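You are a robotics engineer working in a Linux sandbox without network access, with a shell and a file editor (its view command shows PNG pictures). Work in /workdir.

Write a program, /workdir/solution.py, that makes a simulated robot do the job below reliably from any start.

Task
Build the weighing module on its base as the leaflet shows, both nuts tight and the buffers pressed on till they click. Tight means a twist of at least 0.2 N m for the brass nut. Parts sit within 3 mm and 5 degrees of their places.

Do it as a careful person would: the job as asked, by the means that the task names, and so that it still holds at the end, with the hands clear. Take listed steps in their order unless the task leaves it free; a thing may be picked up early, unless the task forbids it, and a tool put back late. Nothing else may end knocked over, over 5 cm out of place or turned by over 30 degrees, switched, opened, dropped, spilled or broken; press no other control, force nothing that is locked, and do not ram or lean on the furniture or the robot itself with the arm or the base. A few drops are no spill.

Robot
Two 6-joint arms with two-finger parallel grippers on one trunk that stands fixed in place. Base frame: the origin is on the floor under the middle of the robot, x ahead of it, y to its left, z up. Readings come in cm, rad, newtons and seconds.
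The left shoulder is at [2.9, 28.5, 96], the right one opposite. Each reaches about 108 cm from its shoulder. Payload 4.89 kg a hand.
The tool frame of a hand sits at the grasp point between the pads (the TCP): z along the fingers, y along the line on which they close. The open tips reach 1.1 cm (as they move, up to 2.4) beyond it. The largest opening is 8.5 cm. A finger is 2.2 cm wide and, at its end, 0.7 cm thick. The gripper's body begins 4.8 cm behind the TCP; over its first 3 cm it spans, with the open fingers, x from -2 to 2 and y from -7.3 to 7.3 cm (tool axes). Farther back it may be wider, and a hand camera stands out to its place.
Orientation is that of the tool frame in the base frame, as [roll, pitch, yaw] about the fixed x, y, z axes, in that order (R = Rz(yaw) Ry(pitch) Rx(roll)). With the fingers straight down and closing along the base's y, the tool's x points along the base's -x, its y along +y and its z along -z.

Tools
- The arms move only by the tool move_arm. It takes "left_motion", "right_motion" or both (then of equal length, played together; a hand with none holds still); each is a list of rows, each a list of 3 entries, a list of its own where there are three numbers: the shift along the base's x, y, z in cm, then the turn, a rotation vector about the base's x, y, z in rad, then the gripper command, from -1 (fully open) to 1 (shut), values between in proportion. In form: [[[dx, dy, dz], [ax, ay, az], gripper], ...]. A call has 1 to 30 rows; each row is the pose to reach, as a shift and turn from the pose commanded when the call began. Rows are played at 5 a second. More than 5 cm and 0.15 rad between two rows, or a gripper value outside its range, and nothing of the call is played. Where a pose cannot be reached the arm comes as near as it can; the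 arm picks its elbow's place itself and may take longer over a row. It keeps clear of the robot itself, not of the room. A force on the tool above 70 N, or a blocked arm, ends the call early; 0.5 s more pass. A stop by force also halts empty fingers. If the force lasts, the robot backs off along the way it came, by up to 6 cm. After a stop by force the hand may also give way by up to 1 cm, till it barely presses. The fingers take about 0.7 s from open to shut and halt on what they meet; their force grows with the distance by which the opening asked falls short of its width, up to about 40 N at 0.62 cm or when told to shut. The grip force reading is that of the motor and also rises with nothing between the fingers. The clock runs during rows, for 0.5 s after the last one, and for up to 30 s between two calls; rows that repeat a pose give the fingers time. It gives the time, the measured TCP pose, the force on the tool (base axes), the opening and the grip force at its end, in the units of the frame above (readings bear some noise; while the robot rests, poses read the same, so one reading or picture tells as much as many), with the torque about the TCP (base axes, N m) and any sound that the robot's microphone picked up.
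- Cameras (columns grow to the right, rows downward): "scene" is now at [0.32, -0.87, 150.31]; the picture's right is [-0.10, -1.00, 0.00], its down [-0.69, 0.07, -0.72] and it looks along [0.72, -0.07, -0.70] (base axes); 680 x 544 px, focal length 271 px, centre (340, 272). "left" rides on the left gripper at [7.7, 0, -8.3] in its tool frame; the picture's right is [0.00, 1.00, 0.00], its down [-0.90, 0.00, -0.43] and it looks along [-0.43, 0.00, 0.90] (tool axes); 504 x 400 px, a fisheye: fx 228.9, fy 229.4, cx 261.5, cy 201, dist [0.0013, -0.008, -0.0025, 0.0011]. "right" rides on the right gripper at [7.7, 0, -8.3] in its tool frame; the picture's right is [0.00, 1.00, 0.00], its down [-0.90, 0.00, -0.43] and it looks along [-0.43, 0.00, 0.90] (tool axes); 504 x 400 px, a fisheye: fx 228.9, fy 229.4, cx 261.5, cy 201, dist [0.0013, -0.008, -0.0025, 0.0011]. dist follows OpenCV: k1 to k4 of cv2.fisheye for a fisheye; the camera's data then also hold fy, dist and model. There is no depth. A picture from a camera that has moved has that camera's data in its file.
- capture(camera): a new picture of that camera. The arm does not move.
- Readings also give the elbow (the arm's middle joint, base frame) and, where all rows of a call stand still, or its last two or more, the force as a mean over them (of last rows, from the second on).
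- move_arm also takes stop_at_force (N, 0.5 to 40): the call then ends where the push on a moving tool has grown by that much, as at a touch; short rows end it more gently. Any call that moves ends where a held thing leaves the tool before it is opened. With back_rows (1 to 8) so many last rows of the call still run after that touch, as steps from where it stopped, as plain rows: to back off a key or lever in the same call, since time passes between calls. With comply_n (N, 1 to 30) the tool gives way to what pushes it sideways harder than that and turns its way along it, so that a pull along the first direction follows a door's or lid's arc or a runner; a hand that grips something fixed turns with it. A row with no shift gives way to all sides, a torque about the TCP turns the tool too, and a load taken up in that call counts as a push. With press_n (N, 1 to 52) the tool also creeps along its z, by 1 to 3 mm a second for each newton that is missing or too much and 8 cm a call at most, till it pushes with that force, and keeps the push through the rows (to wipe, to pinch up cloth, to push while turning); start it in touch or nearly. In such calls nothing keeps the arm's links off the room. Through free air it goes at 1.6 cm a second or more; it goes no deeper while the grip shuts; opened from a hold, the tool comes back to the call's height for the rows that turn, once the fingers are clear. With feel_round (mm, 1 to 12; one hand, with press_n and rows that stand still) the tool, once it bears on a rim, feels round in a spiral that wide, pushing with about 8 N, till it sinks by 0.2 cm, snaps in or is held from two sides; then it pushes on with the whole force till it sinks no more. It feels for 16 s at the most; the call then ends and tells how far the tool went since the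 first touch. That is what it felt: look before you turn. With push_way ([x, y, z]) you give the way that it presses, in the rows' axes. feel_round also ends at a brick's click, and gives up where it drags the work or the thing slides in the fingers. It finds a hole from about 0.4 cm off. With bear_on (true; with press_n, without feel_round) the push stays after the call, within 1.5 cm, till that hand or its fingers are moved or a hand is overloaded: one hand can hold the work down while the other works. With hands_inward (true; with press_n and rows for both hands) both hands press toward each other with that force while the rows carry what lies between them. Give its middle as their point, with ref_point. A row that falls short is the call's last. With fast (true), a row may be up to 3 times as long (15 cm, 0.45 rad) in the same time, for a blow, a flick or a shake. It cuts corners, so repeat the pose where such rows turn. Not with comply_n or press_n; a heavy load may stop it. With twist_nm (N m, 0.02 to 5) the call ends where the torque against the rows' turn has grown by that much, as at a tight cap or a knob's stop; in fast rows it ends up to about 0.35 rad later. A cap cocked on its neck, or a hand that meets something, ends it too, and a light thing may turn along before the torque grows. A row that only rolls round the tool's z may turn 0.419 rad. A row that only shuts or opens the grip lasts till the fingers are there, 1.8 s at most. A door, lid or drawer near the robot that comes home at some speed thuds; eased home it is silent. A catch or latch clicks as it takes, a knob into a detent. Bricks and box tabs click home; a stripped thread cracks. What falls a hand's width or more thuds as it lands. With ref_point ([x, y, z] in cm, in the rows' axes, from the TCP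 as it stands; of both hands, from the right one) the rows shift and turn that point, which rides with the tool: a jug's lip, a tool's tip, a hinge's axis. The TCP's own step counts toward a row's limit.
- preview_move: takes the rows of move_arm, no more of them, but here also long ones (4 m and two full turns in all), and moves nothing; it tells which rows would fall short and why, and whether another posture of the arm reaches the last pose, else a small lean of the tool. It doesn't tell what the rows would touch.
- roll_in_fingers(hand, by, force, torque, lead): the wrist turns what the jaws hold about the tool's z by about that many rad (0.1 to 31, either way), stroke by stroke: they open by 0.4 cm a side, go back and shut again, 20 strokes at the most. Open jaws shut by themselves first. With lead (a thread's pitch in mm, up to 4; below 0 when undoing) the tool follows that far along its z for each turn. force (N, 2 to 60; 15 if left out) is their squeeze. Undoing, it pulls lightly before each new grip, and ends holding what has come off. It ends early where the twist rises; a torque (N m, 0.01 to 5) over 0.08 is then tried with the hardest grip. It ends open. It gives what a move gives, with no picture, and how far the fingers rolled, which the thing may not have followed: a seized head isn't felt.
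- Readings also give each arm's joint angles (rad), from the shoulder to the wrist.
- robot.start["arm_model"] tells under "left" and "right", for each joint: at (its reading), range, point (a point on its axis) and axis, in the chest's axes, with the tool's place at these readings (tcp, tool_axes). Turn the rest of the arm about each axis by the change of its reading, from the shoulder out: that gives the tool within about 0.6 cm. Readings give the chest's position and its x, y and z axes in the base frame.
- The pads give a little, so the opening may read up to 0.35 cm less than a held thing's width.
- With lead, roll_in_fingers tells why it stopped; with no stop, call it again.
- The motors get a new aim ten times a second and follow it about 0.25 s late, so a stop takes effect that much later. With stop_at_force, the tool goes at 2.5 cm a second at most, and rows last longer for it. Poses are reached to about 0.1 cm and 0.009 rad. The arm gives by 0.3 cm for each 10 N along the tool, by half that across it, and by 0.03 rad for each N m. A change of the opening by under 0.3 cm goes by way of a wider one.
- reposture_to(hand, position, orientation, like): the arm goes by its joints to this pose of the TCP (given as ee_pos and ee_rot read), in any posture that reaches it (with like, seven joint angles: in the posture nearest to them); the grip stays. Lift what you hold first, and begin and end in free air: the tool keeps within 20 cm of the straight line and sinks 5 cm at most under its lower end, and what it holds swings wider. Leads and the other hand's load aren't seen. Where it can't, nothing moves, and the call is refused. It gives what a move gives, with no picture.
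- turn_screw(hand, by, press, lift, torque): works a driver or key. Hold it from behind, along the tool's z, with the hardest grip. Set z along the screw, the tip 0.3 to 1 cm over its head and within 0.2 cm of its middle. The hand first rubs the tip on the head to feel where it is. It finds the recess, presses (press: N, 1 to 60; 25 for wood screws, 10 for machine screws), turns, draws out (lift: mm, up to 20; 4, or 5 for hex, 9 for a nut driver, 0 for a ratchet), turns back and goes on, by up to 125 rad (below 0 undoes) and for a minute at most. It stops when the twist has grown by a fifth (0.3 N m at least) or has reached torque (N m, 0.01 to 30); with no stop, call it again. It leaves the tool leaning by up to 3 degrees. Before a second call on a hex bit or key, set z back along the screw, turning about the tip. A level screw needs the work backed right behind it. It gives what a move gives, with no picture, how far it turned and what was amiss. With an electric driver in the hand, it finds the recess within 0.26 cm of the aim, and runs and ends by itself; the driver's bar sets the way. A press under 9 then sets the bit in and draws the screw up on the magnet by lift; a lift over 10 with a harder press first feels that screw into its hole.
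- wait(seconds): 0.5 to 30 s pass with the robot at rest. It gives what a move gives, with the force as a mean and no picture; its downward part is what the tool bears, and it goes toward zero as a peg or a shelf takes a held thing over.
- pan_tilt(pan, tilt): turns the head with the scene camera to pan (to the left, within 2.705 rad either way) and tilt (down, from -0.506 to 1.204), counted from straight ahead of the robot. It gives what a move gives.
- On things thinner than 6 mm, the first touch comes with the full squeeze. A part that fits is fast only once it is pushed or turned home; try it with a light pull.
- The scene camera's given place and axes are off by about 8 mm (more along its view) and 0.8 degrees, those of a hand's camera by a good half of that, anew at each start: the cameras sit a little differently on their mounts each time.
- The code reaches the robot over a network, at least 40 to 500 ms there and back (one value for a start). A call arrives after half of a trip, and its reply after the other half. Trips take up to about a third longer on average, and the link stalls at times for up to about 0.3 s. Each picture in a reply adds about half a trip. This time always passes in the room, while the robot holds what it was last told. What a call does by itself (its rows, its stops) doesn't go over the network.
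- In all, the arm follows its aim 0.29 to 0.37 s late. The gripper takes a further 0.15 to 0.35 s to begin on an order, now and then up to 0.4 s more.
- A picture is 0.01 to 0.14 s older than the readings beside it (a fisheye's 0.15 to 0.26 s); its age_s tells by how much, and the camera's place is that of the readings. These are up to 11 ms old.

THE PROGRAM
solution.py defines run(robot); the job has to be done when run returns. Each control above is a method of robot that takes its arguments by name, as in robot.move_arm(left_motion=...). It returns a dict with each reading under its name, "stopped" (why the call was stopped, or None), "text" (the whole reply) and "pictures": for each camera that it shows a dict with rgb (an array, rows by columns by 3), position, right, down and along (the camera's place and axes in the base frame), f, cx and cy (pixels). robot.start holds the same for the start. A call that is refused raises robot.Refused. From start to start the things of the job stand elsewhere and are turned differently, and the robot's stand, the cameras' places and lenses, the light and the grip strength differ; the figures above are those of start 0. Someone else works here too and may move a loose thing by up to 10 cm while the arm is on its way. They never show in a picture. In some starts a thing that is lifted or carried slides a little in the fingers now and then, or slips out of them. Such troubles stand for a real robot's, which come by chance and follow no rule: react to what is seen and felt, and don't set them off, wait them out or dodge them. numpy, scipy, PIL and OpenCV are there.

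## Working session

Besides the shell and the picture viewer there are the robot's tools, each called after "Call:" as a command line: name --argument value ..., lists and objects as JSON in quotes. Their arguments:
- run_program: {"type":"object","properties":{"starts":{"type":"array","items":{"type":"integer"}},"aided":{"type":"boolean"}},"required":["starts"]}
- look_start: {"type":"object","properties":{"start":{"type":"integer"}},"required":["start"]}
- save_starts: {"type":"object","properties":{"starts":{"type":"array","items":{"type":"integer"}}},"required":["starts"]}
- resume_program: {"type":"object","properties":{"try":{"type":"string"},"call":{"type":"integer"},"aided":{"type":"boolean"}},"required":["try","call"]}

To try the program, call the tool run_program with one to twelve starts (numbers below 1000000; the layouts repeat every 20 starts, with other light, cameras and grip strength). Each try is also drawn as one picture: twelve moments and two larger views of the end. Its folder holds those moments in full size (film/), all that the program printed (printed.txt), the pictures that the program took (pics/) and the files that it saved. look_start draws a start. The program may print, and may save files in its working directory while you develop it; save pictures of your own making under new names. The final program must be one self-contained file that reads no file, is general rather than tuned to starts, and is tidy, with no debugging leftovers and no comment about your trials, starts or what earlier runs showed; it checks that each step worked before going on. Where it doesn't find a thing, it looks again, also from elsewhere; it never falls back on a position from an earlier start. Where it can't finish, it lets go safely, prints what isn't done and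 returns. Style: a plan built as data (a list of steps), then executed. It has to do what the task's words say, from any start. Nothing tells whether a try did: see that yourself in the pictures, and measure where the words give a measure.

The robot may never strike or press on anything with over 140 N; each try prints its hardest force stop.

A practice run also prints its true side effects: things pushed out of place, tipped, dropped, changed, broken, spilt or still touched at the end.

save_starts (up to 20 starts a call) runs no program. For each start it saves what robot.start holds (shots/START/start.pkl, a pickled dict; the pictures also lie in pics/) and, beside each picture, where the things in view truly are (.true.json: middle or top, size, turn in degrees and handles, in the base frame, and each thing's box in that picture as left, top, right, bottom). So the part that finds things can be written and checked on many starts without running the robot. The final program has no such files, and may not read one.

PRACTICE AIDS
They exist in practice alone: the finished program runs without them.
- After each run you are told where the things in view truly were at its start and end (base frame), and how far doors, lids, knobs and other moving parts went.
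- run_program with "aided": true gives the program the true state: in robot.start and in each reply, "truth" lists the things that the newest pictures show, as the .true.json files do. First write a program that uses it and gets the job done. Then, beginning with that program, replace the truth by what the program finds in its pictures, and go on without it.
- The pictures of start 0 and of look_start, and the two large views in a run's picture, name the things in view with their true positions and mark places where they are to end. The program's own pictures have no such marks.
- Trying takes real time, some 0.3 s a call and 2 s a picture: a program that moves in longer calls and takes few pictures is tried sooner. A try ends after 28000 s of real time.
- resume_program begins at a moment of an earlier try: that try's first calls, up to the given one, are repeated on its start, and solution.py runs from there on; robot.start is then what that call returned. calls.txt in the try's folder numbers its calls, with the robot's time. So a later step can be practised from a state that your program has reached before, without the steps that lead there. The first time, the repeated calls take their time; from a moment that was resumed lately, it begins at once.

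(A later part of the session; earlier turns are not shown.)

```bash
cd /workdir/dev; cat p6_plan.py; cat devtail.py
```

```text
# ----------------------------------------------------------------------------
# The plan, in the leaflet's order
# ----------------------------------------------------------------------------


@dataclass(frozen=True)
class Step:
    name: str
    kind: Kind
    onto: str       # the part whose pins take this one
    place: tuple    # in that part's frame
    pins: float     # how far the pins stand above the place
    fixing: str     # "slip", "screw", "click" or "lay"


PLAN = [
    Step("lower spacer", SPACER, "base", (-6.1, 0, 1.4), 4.1, "slip"),
    Step("load cell", CELL, "base", (-2.0, 0, 2.4), 3.1, "slip"),
    Step("lower nut", NUT, "base", (-7.2, 0, 4.6), 0.9, "screw"),
    Step("upper spacer", SPACER, "load cell", (4.1, 0, 2.2), 2.9, "slip"),
    Step("carrier", CARRIER, "load cell", (5.2, 0, 3.2), 1.9, "slip"),
    Step("upper nut", NUT, "load cell", (5.2, 0, 4.2), 0.9, "screw"),
    *[Step(f"buffer {k + 1}", BUFFER, "carrier", (x, y, 1.0), 0.9, "click") for k, (x, y) in enumerate(CORNERS)],
    Step("pan", PAN, "carrier", (0, 0, 3.1), 1.0, "lay"),
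]
LAST_STEP = {step.kind: step for step in PLAN}
NEEDED = collections.Counter(step.kind for step in PLAN)


class Trouble(Exception):
    """A try went wrong; the step may be tried again."""


class DeadEnd(Trouble):
    """Trying again would do harm."""


# ----------------------------------------------------------------------------
# Choosing grasps, places and ways
# ----------------------------------------------------------------------------

LEANS = [0] + [side * lean for lean in (0.05, 0.1, 0.2, 0.3, 0.42, 0.55, 0.7) for side in (1, -1)]
APPROACH = 5.0    # how far back along the fingers the hand waits and looks before a grasp
HOVER = 0.8       # how far above its pins a part waits while the hand looks at it
STEEP_LEANS = (0, 0.3, -0.3, 0.55, -0.55, 0.7, -0.7, -0.87, -1.02)
SWINGS = np.array([frame(turn=(roll, -lean, 0)) @ FINGERS_DOWN for lean in np.linspace(-1.05, 0.7, 36) for roll in np.linspace(-0.85, 0.85, 35)
                   if math.hypot(lean / (0.72 if lean > 0 else 1.06), roll / 0.86) < 1])    # in which the hand can set a part down


@dataclass(eq=False)
class Grasp:
    part: Part
    held: np.ndarray    # the part's pose in the tool frame
    width: float
    opening: float
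    cost: float
    for_fitting: bool = False

    @property
    def tool(self):
        return self.part.pose @ inverse(self.held)


def backed_off(tool, length):
    return tool @ frame((0, 0, -length))


def ways_to_hold(part):
    """Every grip of a standing part, with the camera on either side and the fingers at every lean."""
    for grip in part.kind.grips:
        for yaw in (grip.yaw, grip.yaw + math.pi):
            for lean in LEANS:
                sine = math.sin(lean)
                tips = flat(grip.x, grip.y, grip.z, yaw) @ tool_pose((1.1 * sine, 0, 1.1 * abs(sine)), 0, lean)
                held = inverse(backed_off(tips, tip_reach(grip.width)))
                yield Grasp(part, held, grip.width, grip.width, grip.cost + 4 * abs(lean), grip.for_fitting)


def release_for(held, width):
    """Over the origin: the tool pose in which a part, so held, is let go as nearly standing as may be."""
    kind = held.kind
    ups = SWINGS[:, 2, :3] @ held.pose[:3, :3]
    pose = SWINGS[np.argmin(np.arccos(np.clip(ups[:, 2], -1, 1)) + 0.3 * np.abs(ups) @ (kind.high - kind.middle))] @ held.pose
    pose = np.eye(4) if tilt_of(pose) < 0.06 else flat(0, 0, 0, -yaw_of(pose)) @ pose
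    tool = pose @ inverse(held.pose)
    lowest = min(apply(pose, kind.surface)[:, 2].min(), apply(tool, HAND_BODY)[:, 2].min() - 0.85,
                 *(apply(tool, finger_points(round(width + play, 1)))[:, 2].min() - 0.05 for play in (0, 0.8)))
    return shifted(tool, *-apply(pose, kind.middle)[:2], -lowest)


def ways_to_free(part):
    """Pinches of a part that lies anyhow. Those cost the least that are deep and let the hand stand the part up."""
    kind = part.kind
    pinches = [((grip.x, grip.y, kind.waist), (-math.sin(grip.yaw), math.cos(grip.yaw), 0), grip.width, grip.cost) for grip in kind.grips]
    pinches += [((x, y, thickness / 2), (0, 0, 1), thickness, 0.5) for x, y, thickness in kind.flat_grips]
    for (point, axis, width, cost), side, lean in itertools.product(pinches, (1, -1), STEEP_LEANS):
        x, y, z = side * part.pose[:3, :3] @ axis
        if abs(z) > 0.65:
            continue
        pads = flat(*apply(part.pose, point), math.atan2(-x, y)) @ frame(turn=(math.asin(z), 0, 0)) @ tool_pose((0, 0, 0), 0, lean)
        for aside, depth in itertools.product((0, 0.5, -0.5, 0.9, -0.9), (0.8, 0.5, 0.25, 0)):
            held = Part(kind, inverse(pads @ frame((aside, 0, depth - tip_reach(width)))) @ part.pose)
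            let_go = release_for(held, width) @ held.pose
            fall = apply(let_go, kind.surface)[:, 2].min() + (apply(let_go, kind.middle) - kind.middle)[2]
            awkward = cost + 1.5 * abs(z) + 0.8 * abs(lean) + abs(aside) + 1.2 * (0.8 - depth)
            yield Grasp(part, held.pose, width, width, 2 + awkward + 4 * tilt_of(let_go) + 1.2 * fall)


def shuts_freely(bench, arm, grasp):
    """Whether the fingers meet nothing but the faces that they are to grip."""
    kind = grasp.part.kind
    for opening, back in itertools.product((grasp.width + 0.4, grasp.opening), (0, 1.5, 3)):
        held = shifted(grasp.held, dz=back)
        if (finger_shape(opening).contains(apply(held, kind.surface), 0.1).any()
                or kind.shape.contains(apply(inverse(held), finger_points(round(opening, 1))), 0.1).any()):
            return False
    return bench.room(arm, grasp.tool, grasp.width, [grasp.part], margins=(0.08,)) > 0


def has_room(bench, arm, grasp):
    """Whether the open fingers can come down round the part; sets the opening and adds to the cost."""
    for play, cost in ((1.8, 0.0), (1.1, 0.4)):
        room = 1.0
        for back in (0, 2.5, APPROACH):
            room = room and min(room, bench.room(arm, backed_off(grasp.tool, back), grasp.width + play, [grasp.part]))
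        if room:
            grasp.opening, grasp.cost = grasp.width + play, grasp.cost + cost + 1 - room
            if not grasp.part.fallen or shuts_freely(bench, arm, grasp):
                return True
    return False


def best_grasp(bench, arm, part, suits=lambda grasp: True):
    """The cheapest grasp that the arm reaches, that has room and that suits; None if there is none."""
    grasps = [grasp for grasp in (ways_to_free if part.fallen else ways_to_hold)(part)
              if arm.reaches(grasp.tool) and arm.reaches(shifted(backed_off(grasp.tool, APPROACH), dz=1))]
    for grasp in grasps:
        grasp.cost += 0.15 * abs(arm.roll(grasp.tool))
    best = None
    for grasp in sorted(grasps, key=lambda grasp: grasp.cost):
        if best and grasp.cost > best.cost:
            break
        if has_room(bench, arm, grasp) and (not best or grasp.cost < best.cost) and suits(grasp):
            best = grasp
    return best


def drags(bench, arm, part, margin):
    """Ways to draw a part into the open under the tips of the shut fingers: each one's worth, first tool pose and shift."""
    others, body = [other for other in bench.module + bench.loose if other is not part], apply(part.pose, part.kind.surface)
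    cloud, fingers = np.vstack([apply(other.pose, other.kind.surface) for other in others]), finger_shape(0)
    walls, top = cloud[cloud[:, 2] > body[:, 2].min() + 0.5, :2], np.r_[part.centre[:2], body[:, 2].max()]

    def worth(shift):
        spot = top + shift
        cramped = 0.15 * max(3 - arm.slack(tool_pose(spot)), 0) + 0.3 * max(10 - bench.look_up(bench.to_tall, spot)[0], 0)
        return min(np.linalg.norm(walls - spot[:2], axis=1).min(), part.kind.radius + 3.8) - cramped - 0.08 * norm(shift)

    def slides(shift):
        return bench.look_up(bench.to_edge, top + shift)[0] > 6 and not any(
            other.kind.shape.contains(apply(inverse(other.pose), body + shift + (0, 0, 0.3)), -0.15).any() for other in others)

    def passes(tool):
        points = apply(inverse(tool), cloud)
        return (not fingers.contains(points, margin).any() and not HAND.contains(points, 2 * margin).any()
                and arm.reaches(tool) and bench.is_free(apply(tool, HAND_BODY), 0.6, others + [part]))

    ways = ring(12) @ others[0].pose[:3, :3].T
    lanes = [list(itertools.takewhile(slides, np.arange(0.7, 8, 0.7)[:, None] * way)) for way in ways]
    lanes = [lane for lane in lanes if lane and max(map(worth, lane)) > worth(0) + 0.3]
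    for (x, y, _), lean, aside in itertools.product(ways, STEEP_LEANS, [np.zeros(3), *(0.7 * part.kind.high[1] * ways[::2])]):
        first = tool_pose(top + aside, math.atan2(y, x), lean) @ frame((-1.1 * np.sign(lean), 0, -tip_reach(0)))
        if not all(passes(backed_off(first, back)) for back in np.arange(-0.3, APPROACH)) or not bench.room(arm, backed_off(first, APPROACH), 0):
            continue
        for lane in lanes:
            shift = max(itertools.takewhile(lambda shift: passes(shifted(first, *shift)), lane), key=worth, default=0)
            if worth(shift) > worth(0) + 0.3:
                awkward = aside @ shift / norm(shift) + 0.6 * norm(aside) + 0.4 * abs(lean) + 0.05 * abs(arm.roll(first))
                yield worth(shift) - awkward, first, shift


def place_of(bench, step):
    return bench.built[step.onto].pose @ frame(step.place)


def foreseen(bench, step):
    """The bench as it will be when the step's turn has come."""
    later, turn = copy.copy(bench), PLAN.index(step)
    later.built = dict(bench.built)
    later.loose = [part for part in bench.loose if PLAN.index(LAST_STEP[part.kind]) >= turn]
    for earlier in PLAN[:turn]:
        later.built.setdefault(earlier.name, Part(earlier.kind, place_of(later, earlier)))
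    return later


def seat_for(bench, arm, step, held, width):
    """The pose in which a part, so held, is best set on its place; None if the hand cannot do that."""
    lean = math.acos(np.clip(-held[2, 2], -1, 1))
    if lean > {"slip": 0.35, "lay": 0.45, "click": 0.25, "screw": 0.07}[step.fixing]:
        return None
    seats = [place_of(bench, step) @ flat(0, 0, 0, yaw) for yaw in np.arange(0, 2 * math.pi - 0.01, step.kind.period or math.pi / 10)]
    roll = 2.2 if step.fixing == "screw" else 0.0
    for seat in sorted(seats, key=lambda seat: abs(arm.roll(seat @ inverse(held)) - roll)):
        tool = seat @ inverse(held)
        if (arm.reaches(tool) and arm.reaches(shifted(tool, dz=step.pins + HOVER), 0.3)
                and bench.room(arm, tool, width + 1.0, margins=(0.03,))):
            return seat
    return None


def direct_grasp(bench, arm, part, step):
    """A grasp with which the part can go straight to its place."""
    return best_grasp(bench, arm, part, lambda grasp: grasp.for_fitting and seat_for(bench, arm, step, grasp.held, grasp.width) is not None)


def free_spot(bench, arm, fitter, step):
    """A pose on the bench at which `arm` can stand the part that it holds, so that `fitter` can take it on."""
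    kind, later, release = arm.held.kind, foreseen(bench, step), release_for(arm.held, arm.width)
    here, goal = apply(arm.aim @ arm.held.pose, kind.middle), place_of(later, step)[:3, 3]
    spots = grid_points(*WORK_AREA, bench.z, 2.5).reshape(-1, 3)
    spots = [spot for spot in spots[bench.look_up(bench.to_edge, spots) > kind.high[1] + 4]
             if fitter.slack(tool_pose(spot + (0, 0, APPROACH + 3))) > 1.5]
    spots.sort(key=lambda spot: distance(spot, here) + 0.5 * distance(spot, goal) - 2 * min(bench.look_up(bench.to_edge, spot)[0], 12))
    yaws = sorted(np.arange(0, 2 * math.pi - 0.01, math.pi / 8), key=lambda yaw: abs(arm.roll(flat(*goal, yaw) @ release)))
    extent = np.vstack([kind.surface, apply(release @ arm.held.pose, kind.surface)])

    def has_space(place, margin):
        points, tool = apply(place, extent), place @ release
        return (arm.reaches(tool) and arm.reaches(shifted(backed_off(tool, APPROACH), dz=1))
                and bench.look_up(bench.to_edge, points).min() > 2.5 and bench.look_up(bench.to_clutter, points).min() > 3.5
                and bench.is_free(points, margin)
                and all(bench.room(arm, backed_off(tool, back), arm.width + 0.8, margins=(0.8,)) for back in (0, 2.5, APPROACH)))

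    for margin in (2.5, 1.2) if tilt_of(release @ arm.held.pose) < 0.06 else (5.0, 2.5):
        places = (flat(*spot, yaw) for spot in spots if bench.is_free(spot[None], min(kind.high[1], 1.5) + margin) for yaw in yaws)
        for place in itertools.islice((place for place in places if has_space(place, margin)), 60):
            if direct_grasp(later, fitter, Part(kind, place), step):
                return place
    raise Trouble(f"no free spot for the {kind.name}")


def is_clear(bench, arm, tool, margin):
    """Whether the hand, and what it holds, can be at that pose."""
    if not arm.reaches(tool, 0.1) or not bench.room(arm, tool, arm.opening, margins=(margin,)):
        return False
    if arm.held is None:
        return True
    points = apply(tool @ arm.held.pose, arm.held.kind.surface)
    return points[:, 2].min() > bench.z + margin and bench.is_free(points, margin)


def way_to(bench, arm, goal):
    """Poses that lead the hand up, across and down to the goal. A part is carried low, just above the loose ones."""
    start = arm.aim
    line = [start] + arm.path(start, goal, step=1.5)
    floors = np.full(len(line), max(start[2, 3], goal[2, 3]))
    if arm.held:
        tallest = max([part.kind.high[2] for part in bench.loose], default=0) + 0.6
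        floors = np.array([pose[2, 3] + bench.z + tallest - apply(pose @ arm.held.pose, arm.held.kind.surface)[:, 2].min() for pose in line])
        floors[[0, -1]] = np.maximum(floors[[0, -1]], (start[2, 3], goal[2, 3]))

    def at(pose, height):
        return arm.within_reach(shifted(pose, dz=height - pose[2, 3]), 0.2)

    def least_height(pose, floor, margin):
        for height in floor + np.r_[0:8, 8:20:2]:
            raised = at(pose, height)
            near_end = min(norm(raised[:3, 3] - end[:3, 3]) for end in (start, goal)) < 2 * margin + 1
            if is_clear(bench, arm, raised, 0.3 if near_end else margin):
                return height
        return math.inf

    slopes = np.array([[0.65 * max(distance(a[:2, 3], b[:2, 3]) - 3.2, 0) for a in line] for b in line])
    for margin in (1.5, 0.6):
        heights = (np.array([least_height(pose, floor, margin) for pose, floor in zip(line, floors)]) - slopes).max(1)
        if np.isfinite(heights).all():
            way = [at(pose, height) for pose, height in zip(line, heights)]
            return way[:-1:2] + [way[-1], goal]
    return None


def viewpoint(arm, target, away, yaw=0.0, lean=0.0):
    """A tool pose from which the hand's camera sees the target, clear of the fingers."""
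    pose = tool_pose((0, 0, 0), yaw, lean)
    eye, sight = (pose @ arm.camera.mount)[:3, 3], pose[:3, :3] @ (-0.25, 0, 0.968)
    return arm.within_reach(shifted(pose, *(np.array(target) - away * sight - eye)))


def viewpoint_over(bench, arm, tool):
    """Back along the fingers from a tool pose, as far as the hand needs with its present opening."""
    poses = [arm.within_reach(backed_off(tool, APPROACH + more), 0.2) for more in (0, 2, 4, 7)]
    return next((pose for pose in poses if is_clear(bench, arm, pose, 0.6)), poses[-1])



# ======================= development harness (not part of the final program)
import pickle, io, os, sys, time, traceback, json
np.set_printoptions(precision=3, suppress=True, linewidth=200)
_say = print
def print(*a, **k):
    k.pop('file', None)
    if LOGGING:
        with open('log.txt', 'a') as f: _say(*a, file=f, **k)
    if not LOGGING or not str(a[0]).startswith((' ', '==')): _say(*a, **k)
LOGGING = CALL0 is not None
_kn = lambda k: k.name
_KINDS = {_kn(k): k for k in LOOSE_KINDS + (BASE,)}
class _Spy:
    def __init__(s, robot): s.r = robot; s.start = robot.start; s.Refused = robot.Refused; s.n = CALL0; s.pics = 0; s.truth = None; s.t0 = time.time()
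    def __getattr__(s, name):
        f = getattr(s.r, name)
        def g(**kw):
            if s.n > 1000: raise RuntimeError('call budget')
            r = f(**kw); s.n += 1
            h = kw.get('hand') or ('left' if 'left_motion' in kw else 'right')
            if name == 'capture': s.pics += 1; s.truth = r.get('truth')
            elif h + '_ee_pos' in r and VERBOSE:
                o = {k: v for k, v in kw.items() if 'motion' not in k}
                print(f"  [{s.n}] t={r['time']} {name} {h[0]} n={len(kw.get(h + '_motion', []))} {o or ''} p={r[h + '_ee_pos']} r={r[h + '_ee_rot']} F={r.get(h + '_mean force') or r[h + '_ft_force']} M={r[h + '_moment']} w={r[h + '_grip_width']} g={r[h + '_gripper_force']}", r['stopped'] or '',
                      {k: v for k, v in r.items() if not k.startswith(('left', 'right', 'chest', 'head')) and k not in ('time', 'text', 'stopped', 'pictures', 'truth')} or '')
                if name != 'move_arm' or set(o) - {'stop_at_force'} or r['stopped'] or 'sound' in r['text'].lower(): print('     TEXT', ' | '.join(l for l in r['text'].split('\n') if not l.startswith(('left', 'right', 'chest', 'head', 'time'))))
            return r
        return g
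class _P(pickle.Pickler):
    def persistent_id(s, o):
        if isinstance(o, Kind): return 'K' + _kn(o)
        if isinstance(o, _Spy): return 'R'
        if isinstance(o, type) and o.__name__ in ('Job', 'Arm', 'Bench', 'Part', 'Camera', 'Grasp', 'Step'): return 'C' + o.__name__
class _U(pickle.Unpickler):
    robot = None
    def persistent_load(s, p): return _KINDS[p[1:].rstrip('-1')] if p[0] == 'K' else s.robot if p == 'R' else globals()[p[1:]]
def _save(o, fn):
    with open(fn, 'wb') as f: _P(f).dump(o)
def _load(fn, robot=None):
    u = _U(open(fn, 'rb')); u.robot = robot; return u.load()
def _d(p): return f"({p[0, 3]:.2f},{p[1, 3]:.2f},{p[2, 3]:.2f}) yaw {math.degrees(yaw_of(p)):.1f} tilt {math.degrees(tilt_of(p)):.1f}"
def _strip(job):
    for a in (job.left, job.right): a.reply = {k: v for k, v in a.reply.items() if k != 'pictures'}
def _wrap(cls, name, before=None, after=None):
    if not hasattr(cls, name): return
    f = getattr(cls, name)
    def g(s, *a, **k):
        c = before(s, *a) if before else None
        try: r = f(s, *a, **k)
        except Trouble as e:
            if not getattr(e, 'shown', 0): print(f'!! Trouble in {name} at call {s.robot.n}: {e}'); e.shown = 1
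            raise
        if after: after(s, r, c, *a)
        return r
    setattr(cls, name, g)
def _ck(s, label):
    _strip(s); _save(s, f'ck_{s.robot.n}.pkl'); print(f'== {label} (checkpoint {s.robot.n})')
def _after_look(s, v, c, arm):
    _strip(s); pic = dict(v.lens); pic['rgb'] = cv2.imencode('.png', np.ascontiguousarray(pic['rgb']))[1]
    s.truth = s.robot.truth; _save((pic, arm.name, s, sys._getframe(2).f_code.co_name), f'look_{s.robot.n}.pkl')
    if VERBOSE: print(f'  [{s.robot.n}] look {arm.name} for {sys._getframe(2).f_code.co_name}')
    if s.robot.truth:
        T = s.robot.truth; T = T['things'] if isinstance(T, dict) else T
        near = [t for t in T if 'centre' in t and (distance(t['centre'], arm.aim[:3, 3]) < 9 or t.get('tilt', 0) > 3) and t['name'] == getattr(s, 'now', '') and 'centre' in t]
        print('  truth', '; '.join(f"{t['name']} {t['centre']} yaw {t.get('yaw')} tilt {t.get('tilt')}" for t in near))
def _truth(s, kind):
    T = s.robot.truth or []; T = T['things'] if isinstance(T, dict) else T
    return 'TRUTH ' + '; '.join(f"{t.get('centre')} yaw {t.get('yaw')} tilt {t.get('tilt')}" for t in T if t['name'] == kind.name)
def _stock(s, *a):
    print('  loose:', '; '.join(f'{_kn(p.kind).split()[-1]} ({p.centre[0]:.1f},{p.centre[1]:.1f}) {math.degrees(yaw_of(p.pose)):.0f} s{p.score:.2f}' + (f' tilt {math.degrees(tilt_of(p.pose)):.0f}' if tilt_of(p.pose) > .1 else '') for p in s.bench.loose))
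_wrap(Job, 'look', None, _after_look)
_wrap(Job, 'fit_part', lambda s, st: (setattr(s, 'now', st.kind.name), _ck(s, st.name)))
_wrap(Job, 'line_up', lambda s, st: _ck(s, 'line_up ' + st.name), lambda s, r, c, st: None)
_wrap(Job, 'take_stock', None, _stock)
_wrap(Job, 'calibrate', None, lambda s, r, c, V, *a: print('  calibrated', V[0].camera.correction[:3, 3], turn_between(np.eye(4), V[0].camera.correction), 'base', _d(s.bench.built['base'].pose), 'mount', V[0].camera.mount[:3, 3], 'agree', [round(agreement(v, BASE, s.bench.built['base'].pose, s.bench.loose)[0], 2) for v in V]))
_wrap(Job, 'choose', None, lambda s, r, c, *a: print('  choose', r[0].name, 'direct' if r[2] else 'MOVE', _kn(r[1].part.kind), _d(r[1].part.pose), f'cost {r[1].cost:.2f} lean {math.acos(min(1, -r[1].tool[2, 2])):.2f} w {r[1].width} open {r[1].opening:.1f}') if r else print('  choose None'))
_wrap(Job, 'drag', lambda s, p: p.centre, lambda s, r, c, p: print('  dragged', p.kind.name, c.round(1), '->', p.centre.round(1)))
_wrap(Job, 'sight', None, lambda s, r, c, arm, p: print('  sight', r, _d(p.pose)))
_wrap(Job, 'pick', None, lambda s, r, c, arm, g: print('  pick', r, arm.opening))
_wrap(Job, 'measure_hold', lambda s, arm: arm.held.pose.copy(), lambda s, r, c, arm: print('  hold moved', (arm.held.pose[:3, 3] - c[:3, 3]), turn_between(c, arm.held.pose), 'agree %.2f %.2f' % agreement(r, arm.held.kind, r.tool @ arm.held.pose), 'centre', Part(arm.held.kind, r.tool @ arm.held.pose).centre.round(2)))
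_wrap(Job, 'lower', None, lambda s, r, c, st, home, f: print('  lower gap %.2f' % (s.right.pose[2, 3] - home[2, 3])))
for _n in ('slip', 'lay', 'click', 'screw'): _wrap(Job, _n, None, lambda s, r, c, st, home: print('  fitted, off home', s.right.pose[:3, 3] - home[:3, 3], turn_between(home, s.right.pose)))
_wrap(Job, 'track_base', lambda s, *a: s.bench.built['base'].pose.copy(), lambda s, r, c, *a: print('  base moved', _d(inverse(c) @ s.bench.built['base'].pose)) if norm((c - s.bench.built['base'].pose)[:3, 3]) > 0.05 else None)
_wrap(Job, 'search', lambda s, k: print('  SEARCH', k.name), _stock)
_wrap(Job, 'study', None, lambda s, r, c, k, spot: print('  study', k.name, np.round(spot[:2], 1), r, *((lambda p: ('centre', p.centre.round(2), _d(p.pose), 'up', p.pose[2, :3].round(2), 's%.2f' % p.score, 'fallen' if p.fallen else 'stands'))(s.bench.loose[-1]) if r else ()), _truth(s, k)))
_wrap(Job, 'put_down', None, lambda s, r, c, arm, st: print('  put down; astray', [_d(p.pose) for p in s.bench.astray]))
_wrap(Job, 'inspect', None, lambda s, r, c, st, *a: print('  inspect', st.name, 'err', _d(r), 'score %.2f' % s.bench.built[st.name].score, 'in base frame', _d(inverse(s.bench.built['base'].pose) @ s.bench.built[st.name].pose), 'world', _d(s.bench.built[st.name].pose)) if st.name in s.bench.built else None)
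for _n in ('travel', 'pick', 'fetch', 'put_down', 'find_base'): _wrap(Job, _n)
_real_run = run
def run(robot):
    spy = _Spy(robot)
    try:
        if RESUME:
            job = _load(RESUME, spy)
            for a in (job.left, job.right):
                if a.name + '_ee_pos' in robot.start: a.reply = robot.start
            experiment(job)
        elif 'experiment' in globals():
            experiment(Job(spy))
        else:
            _real_run(spy)
    except Exception:
        print(traceback.format_exc(limit=-3))
    print('calls', spy.n, 'pictures', spy.pics, 'cpu', round(time.process_time()), 'real', round(time.time() - spy.t0))
```

```bash
cd /workdir/dev; cat p1_geom.py p2_parts.py
```

```text
import collections
import contextlib
import copy
import functools
import itertools
import math
from dataclasses import dataclass

import cv2
import numpy as np
from scipy.ndimage import gaussian_filter
from scipy.spatial.transform import Rotation

# ----------------------------------------------------------------------------
# Frames (4 x 4 matrices, lengths in cm)
# ----------------------------------------------------------------------------


def frame(shift=(0, 0, 0), turn=(0, 0, 0)):
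    """A pose from a shift and a rotation vector."""
    pose = np.eye(4)
    pose[:3, :3] = cv2.Rodrigues(np.array(turn, float))[0]
    pose[:3, 3] = shift
    return pose


def flat(x, y, z, yaw=0.0):
    return frame((x, y, z), (0, 0, yaw))


def inverse(pose):
    out = np.eye(4)
    out[:3, :3] = pose[:3, :3].T
    out[:3, 3] = -pose[:3, :3].T @ pose[:3, 3]
    return out


def apply(pose, points):
    return np.asarray(points, float) @ pose[:3, :3].T + pose[:3, 3]


def shifted(pose, dx=0.0, dy=0.0, dz=0.0):
    return frame((dx, dy, dz)) @ pose


def about(pivot, change, pose):
    """The pose after a change that is given in the pivot's frame."""
    return pivot @ change @ inverse(pivot) @ pose


def turn_between(a, b):
    return Rotation.from_matrix(b[:3, :3] @ a[:3, :3].T).as_rotvec()


def blend(a, b, share):
    """The pose that lies that share of the way from a to b."""
    pose = frame(turn=share * turn_between(a, b)) @ a
    pose[:3, 3] = a[:3, 3] + share * (b[:3, 3] - a[:3, 3])
    return pose


def yaw_of(pose):
    return math.atan2(pose[1, 0] - pose[0, 1], pose[0, 0] + pose[1, 1])


def tilt_of(pose):
    return math.acos(np.clip(pose[2, 2], -1, 1))


def wrap(angle, period=2 * math.pi):
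    return (angle + period / 2) % period - period / 2


def norm(vector):
    return float(np.linalg.norm(vector))


FINGERS_DOWN = frame(turn=(0, math.pi, 0))


def tool_pose(point, yaw=0.0, lean=0.0):
    """Fingers down at `point`, swung away from the hand's camera by `lean`."""
    return flat(*point, yaw) @ frame(turn=(0, -lean, 0)) @ FINGERS_DOWN


# ----------------------------------------------------------------------------
# Shapes: solids that hide things, and edges that show in a picture
# ----------------------------------------------------------------------------


def ring(count):
    angles = np.linspace(0, 2 * math.pi, count, endpoint=False)
    return np.c_[np.cos(angles), np.sin(angles), np.zeros(count)]


class Shape:
    STEP = 0.16

    def __init__(self):
        self.boxes, self.rounds = [], []
        self.points, self.tangents = np.zeros((0, 3)), np.zeros((0, 3))

    def _add(self, points, tangents):
        self.points = np.vstack([self.points, points])
        self.tangents = np.vstack([self.tangents, tangents])
        return self

    def line(self, a, b, step=STEP):
        a, b = np.array(a, float), np.array(b, float)
        length = norm(b - a)
        along = np.linspace(0.15, length - 0.15, max(2, int(length / step))) / length
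        return self._add(a + along[:, None] * (b - a), np.tile((b - a) / length, (len(along), 1)))

    def face(self, corners, step=STEP):
        for a, b in zip(corners, corners[1:] + corners[:1]):
            self.line(a, b, step)
        return self

    def loop(self, corners, z, step=STEP):
        return self.face([(*corner, z) for corner in corners], step)

    def prism(self, corners, z0, z1, step=STEP):
        for corner in corners:
            self.line((*corner, z0), (*corner, z1), step)
        return self.loop(corners, z0, step).loop(corners, z1, step)

    def circle(self, x, y, z, r):
        outward = ring(max(20, int(50 * r)))
        return self._add((x, y, z) + r * outward, np.cross((0, 0, 1), outward))

    def box(self, x0, x1, y0, y1, z0, z1):
        self.boxes.append((np.array([x0, y0, z0], float), np.array([x1, y1, z1], float)))
        return self

    def round(self, x, y, z0, z1, r0, r1=None):
        self.rounds.append((x, y, z0, z1, r0, r0 if r1 is None else r1))
        return self

    def edges(self, eye):
        """Points and tangents of the fixed edges and of the outlines seen from `eye`."""
        points, tangents = [self.points], [self.tangents]
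        for x, y, z0, z1, r0, r1 in self.rounds:
            away = math.hypot(eye[0] - x, eye[1] - y)
            cosine = (r0 + (r1 - r0) * (eye[2] - z0) / (z1 - z0)) / max(away, 1e-6)
            if abs(cosine) > 0.7 or z1 - z0 < 0.4:
                continue
            along = np.linspace(0.1, 0.9, 10)[:, None]
            for side in (-1, 1):
                a = math.atan2(eye[1] - y, eye[0] - x) + side * math.acos(cosine)
                foot = np.array([x + r0 * math.cos(a), y + r0 * math.sin(a), z0])
                top = np.array([x + r1 * math.cos(a), y + r1 * math.sin(a), z1])
                points.append(foot + along * (top - foot))
                tangents.append(np.tile((top - foot) / norm(top - foot), (len(along), 1)))
        return np.vstack(points), np.vstack(tangents)

    def hides(self, eye, points, grow=-0.02):
        """Which of the points lie behind a solid, seen from `eye`."""
        way = points - eye
        way[np.abs(way) < 1e-9] = 1e-9
        hidden = np.zeros(len(points), bool)
        for low, high in self.boxes:
            a, b = (low - grow - eye) / way, (high + grow - eye) / way
            enter, leave = np.minimum(a, b).max(1), np.maximum(a, b).min(1)
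            hidden |= (enter < leave) & (enter < 1) & (leave > 0)
        for x, y, z0, z1, r0, r1 in self.rounds:
            off = eye[:2] - (x, y)
            square = (way[:, :2] ** 2).sum(1)
            middle = -(way[:, :2] @ off) / square
            spread = middle ** 2 - (off @ off - (min(r0, r1) + grow) ** 2) / square
            half = np.sqrt(np.maximum(spread, 0))
            a, b = (z0 - grow - eye[2]) / way[:, 2], (z1 + grow - eye[2]) / way[:, 2]
            enter = np.maximum(middle - half, np.minimum(a, b))
            leave = np.minimum(middle + half, np.maximum(a, b))
            hidden |= (enter < leave) & (enter < 1) & (leave > 0)
        return hidden

    def contains(self, points, margin, or_under=False):
        """Which of the points lie in a solid, or within `margin` of one."""
        inside, floor = np.zeros(len(points), bool), margin + (99 if or_under else 0)
        for low, high in self.boxes:
            inside |= (points < high + margin).all(1) & (points > low - (margin, margin, floor)).all(1)
        for x, y, z0, z1, r0, r1 in self.rounds:
            near = np.hypot(points[:, 0] - x, points[:, 1] - y) < max(r0, r1) + margin
            inside |= near & (points[:, 2] < z1 + margin) & (points[:, 2] > z0 - floor)
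        return inside

    def surface(self, step):
        """Points along the edges of the boxes and round the round solids."""
        clouds = []
        for low, high in self.boxes:
            spans = [np.linspace(a, b, max(2, math.ceil((b - a) / step) + 1)) for a, b in zip(low, high)]
            cloud = np.stack(np.meshgrid(*spans, indexing="ij"), -1).reshape(-1, 3)
            clouds.append(cloud[((cloud == low) | (cloud == high)).sum(1) >= 2])
        for x, y, z0, z1, r0, r1 in self.rounds:
            for share in np.linspace(0, 1, math.ceil((z1 - z0) / step) + 1):
                clouds.append((x, y, z0 + share * (z1 - z0)) + (r0 + share * (r1 - r0)) * ring(16 if r0 > 0.5 else 6))
        return np.vstack(clouds)

    def bounds(self):
        corners = [corner for box in self.boxes for corner in box]
        for x, y, z0, z1, r0, r1 in self.rounds:
            corners += [(x - max(r0, r1), y - max(r0, r1), z0), (x + max(r0, r1), y + max(r0, r1), z1)]
        return np.min(corners, 0), np.max(corners, 0)


def rectangle(half_x, half_y):
    return [(-half_x, -half_y), (half_x, -half_y), (half_x, half_y), (-half_x, half_y)]


# ----------------------------------------------------------------------------
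# The parts. Each has its foot at z = 0 and its length along x.
# ----------------------------------------------------------------------------

PIN, HOLE = 0.3, 0.34
PLATE = 1.4    # height of the base's top face
CORNERS = [(x, y) for x in (5.0, -5.0) for y in (4.5, -4.5)]


@dataclass(frozen=True)
class Grip:
    """A place to hold a standing part: the pads lie along `yaw`, `width` apart, their tips at height `z`."""
    x: float
    y: float
    z: float
    yaw: float
    width: float
    cost: float = 0.0
    for_fitting: bool = True    # near enough to the holes to push the part home


def grips_all_round(z, width):
    return [Grip(0, 0, z, yaw, width) for yaw in np.arange(0, math.pi - 0.01, math.pi / 10)]


@dataclass(frozen=True)
class Look:
    """What to go by in a picture. Of a shiny part, only the face that is turned up shows in the part's colour."""
    edges: Shape
    outline: Shape
    up: tuple = (0, 0, 0)


@dataclass(eq=False)
class Kind:
    name: str
    colour: str
    looks: list
    period: float                # turn about z that changes nothing; 0 if round
    grips: list = ()
    waist: float = 0.5           # height of the middle of the faces that the grips take
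    flat_grips: list = ()        # x, y and thickness of places to pinch foot and top
    holes: tuple = (0, 0, 0)     # midway between the holes that take the pins

    def __post_init__(self):
        self.shape = self.looks[0].edges
        self.surface = self.shape.surface(0.8)
        self.low, self.high = self.shape.bounds()
        self.middle = (self.low + self.high) / 2
        self.radius = norm(self.high[:2])

    def look(self, pose):
        return max(self.looks, key=lambda look: pose[2, :3] @ look.up)


def slab(half_x, half_y, z0, z1, step=Shape.STEP):
    return Shape().prism(rectangle(half_x, half_y), z0, z1, step).box(-half_x, half_x, -half_y, half_y, z0, z1)


def base_kind():
    shape = slab(10.5, 6.5, 0.4, PLATE, 0.3)
    shape.round(-7.2, 0, PLATE, 5.5, PIN).round(-5.0, 0, PLATE, 3.9, PIN).round(3.2, 0, PLATE, 2.3, 0.65)
    return Kind("base", "slate", [Look(shape, slab(10.5, 6.5, 0.4, PLATE, 0.3))], 2 * math.pi)


def spacer_kind():
    shape = slab(2.2, 1.5, 0, 1.0).circle(-1.1, 0, 1.0, HOLE).circle(1.1, 0, 1.0, HOLE)
    grips = [Grip(0, 0, 0.18, 0, 3.0), Grip(0, 0, 0.18, math.pi / 2, 4.4, 0.3)]
    return Kind("spacer block", "blue", [Look(shape, shape)], math.pi, grips, flat_grips=[(0, 0.5, 1.0), (0, -0.5, 1.0)])


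def cell_kind():
    def look(up, across):
        middle = np.array([0, 1.5 * up[1], 1.1 + 1.1 * up[2]])
        corners = [middle + (x, 0, 0) + side * np.array(across) for x, side in rectangle(6.7, 1)]
        edges = Shape().face(corners).box(-6.7, 6.7, -1.5, 1.5, 0, 2.2).round(3.0, 0, 2.2, 3.7, PIN).round(5.2, 0, 2.2, 5.1, PIN)
        if up[2]:
            edges.circle(-5.2, 0, middle[2], HOLE).circle(-3.0, 0, middle[2], HOLE).loop(rectangle(1.6, 1.2), 2.35)
        skin = np.array(corners + [corners[0] - 0.01 * np.array(up)])
        return Look(edges, Shape().face(corners).box(*np.c_[skin.min(0), skin.max(0)].ravel()), up)

    looks = [look((0, 0, side), (0, 1.5, 0)) for side in (1, -1)] + [look((0, side, 0), (0, 0, 1.1)) for side in (1, -1)]
    grips = [Grip(x, 0, 0.3, 0, 3.0, abs(x) / 4, x < -3) for x in (0, -2, 2, -4.1, 4.1)]
    return Kind("load cell", "steel", looks, 2 * math.pi, grips, 1.1, [(0, 0, 2.35), (-2.9, 0, 2.2)], (-4.1, 0, 0))


def nut_kind():
    shape = Shape().round(0, 0, 0.55, 1.6, 1.325).round(0, 0, 0, 0.39, 0.6)
    shape.circle(0, 0, 0.55, 1.325).circle(0, 0, 1.6, 1.325).circle(0, 0, 1.6, 0.32).circle(0, 0, 0, 0.6).circle(0, 0, 0, 0.32)
    return Kind("brass nut", "brass", [Look(shape, shape)], 0, grips_all_round(0.35, 2.65), 1.075, [(0, 0, 1.6)])


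def carrier_kind():
    half = [(-5.8, -5.4), (-4.2, -5.4), (-4.2, -1.5), (4.2, -1.5), (4.2, -5.4), (5.8, -5.4)]
    corners = half + [(-x, -y) for x, y in half]
    shape, outline = Shape(), Shape()
    for body in (shape, outline):
        body.prism(corners, 0, 1.0, 0.22).box(-5.8, 5.8, -1.5, 1.5, 0, 1.0)
        body.box(-5.8, -4.2, -5.4, 5.4, 0, 1.0).box(4.2, 5.8, -5.4, 5.4, 0, 1.0)
    for x in (-2.2, 0, 2.2):
        shape.circle(x, 0, 1.0, HOLE)
    for x, y in CORNERS:
        shape.round(x, y, 1.0, 1.9, PIN)
    by_arms = [Grip(x, y * 0.65, 0.18, math.pi / 2, 1.6, 2.0, False) for x, y in CORNERS]
    flat_grips = [(x, 0, 1.0) for x in (-5, 0, 5)]
    return Kind("pan carrier", "red", [Look(shape, outline)], math.pi, [Grip(0, 0, 0.18, 0, 3.0)] + by_arms, flat_grips=flat_grips)


def buffer_kind():
    shape = Shape().round(0, 0, 0, 2.1, 0.89).round(0, 0, 2.1, 3.1, 0.54, 0.21)
    shape.circle(0, 0, 0, 0.89).circle(0, 0, 2.1, 0.89).circle(0, 0, 3.1, 0.21)
    return Kind("pan buffer", "black", [Look(shape, shape)], 0, grips_all_round(0.5, 1.78), 1.1, [(0, 0, 3.1)])


def pan_kind():
    shape = Shape().loop(rectangle(7, 6), 2.0, 0.3).loop(rectangle(6.7, 5.7), 2.0, 0.3).box(-7, 7, -6, 6, 0, 0.5)
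    for side in (-1, 1):
        shape.box(*sorted((6.7 * side, 7 * side)), -6, 6, 0, 2.0).box(-7, 7, *sorted((5.7 * side, 6 * side)), 0, 2.0)
    for x, y in CORNERS:
        shape.circle(x, y, 0.5, 0.58)
    rim = Shape().loop(rectangle(7, 6), 2.0, 0.3).box(-7, 7, -6, 6, 1.99, 2.0)
    by_walls = [Grip(0, y, 0.72, 0, 0.3) for y in (-5.85, 5.85)] + [Grip(x, 0, 0.72, math.pi / 2, 0.3, 0.2) for x in (-6.85, 6.85)]
    flat_grips = [(grip.x, grip.y, 2.0) for grip in by_walls]
    return Kind("weighing pan", "steel", [Look(shape, rim, (0, 0, 1))], math.pi, by_walls, 1.2, flat_grips)


BASE, SPACER, CELL, NUT = base_kind(), spacer_kind(), cell_kind(), nut_kind()
CARRIER, BUFFER, PAN = carrier_kind(), buffer_kind(), pan_kind()
LOOSE_KINDS = (PAN, CELL, CARRIER, SPACER, NUT, BUFFER)


@dataclass(eq=False)
class Part:
    kind: Kind
    pose: np.ndarray
    score: float = 1.0
    fallen: bool = False    # it does not simply stand on the bench

    @property
    def centre(self):
        return apply(self.pose, self.kind.middle)

    def covers(self, point):
        """Whether the part takes up that place, seen from above."""
        above, below = apply(inverse(self.pose), [(*point[:2], 999), (*point[:2], 0)])
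        return bool(self.kind.shape.hides(above, below[None], 0.4)[0])

    def is_near(self, points, margin):
        """Which of the points lie within `margin` of the part, or under it where it is level."""
        size, centre = norm(self.kind.high - self.kind.middle) + margin, self.centre
        near = (np.abs(points[:, :2] - centre[:2]) < size).all(1) & (points[:, 2] < centre[2] + size)
        if near.any():
            near[near] = self.kind.shape.contains(apply(inverse(self.pose), points[near]), margin, tilt_of(self.pose) < 0.3)
        return near


def distance(a, b):
    return math.hypot(a[0] - b[0], a[1] - b[1])


# ----------------------------------------------------------------------------
# The gripper, in the tool frame
# ----------------------------------------------------------------------------

FULL_OPENING = 8.5


def tip_reach(opening):
    """How far the fingertips reach beyond the TCP; they swing on an arc."""
    return 0.95 * math.sqrt(5.7 ** 2 - (opening / 2 - 0.55) ** 2) - 3.01


def finger_shape(opening):
    tip, shape = tip_reach(opening), Shape()
    for side in (-1, 1):
        for half_x, y0, y1, z0, z1 in ((1.1, 0, 0.75, 3.75, 0), (0.8, 0.7, 1.5, 4, 0.8), (1.9, 0.2, 2.6, 7, 3.2)):
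            span = sorted((side * (opening / 2 + y0), side * (opening / 2 + y1)))
            shape.box(-half_x, half_x, *span, tip - z0, tip - z1)
    return shape
```

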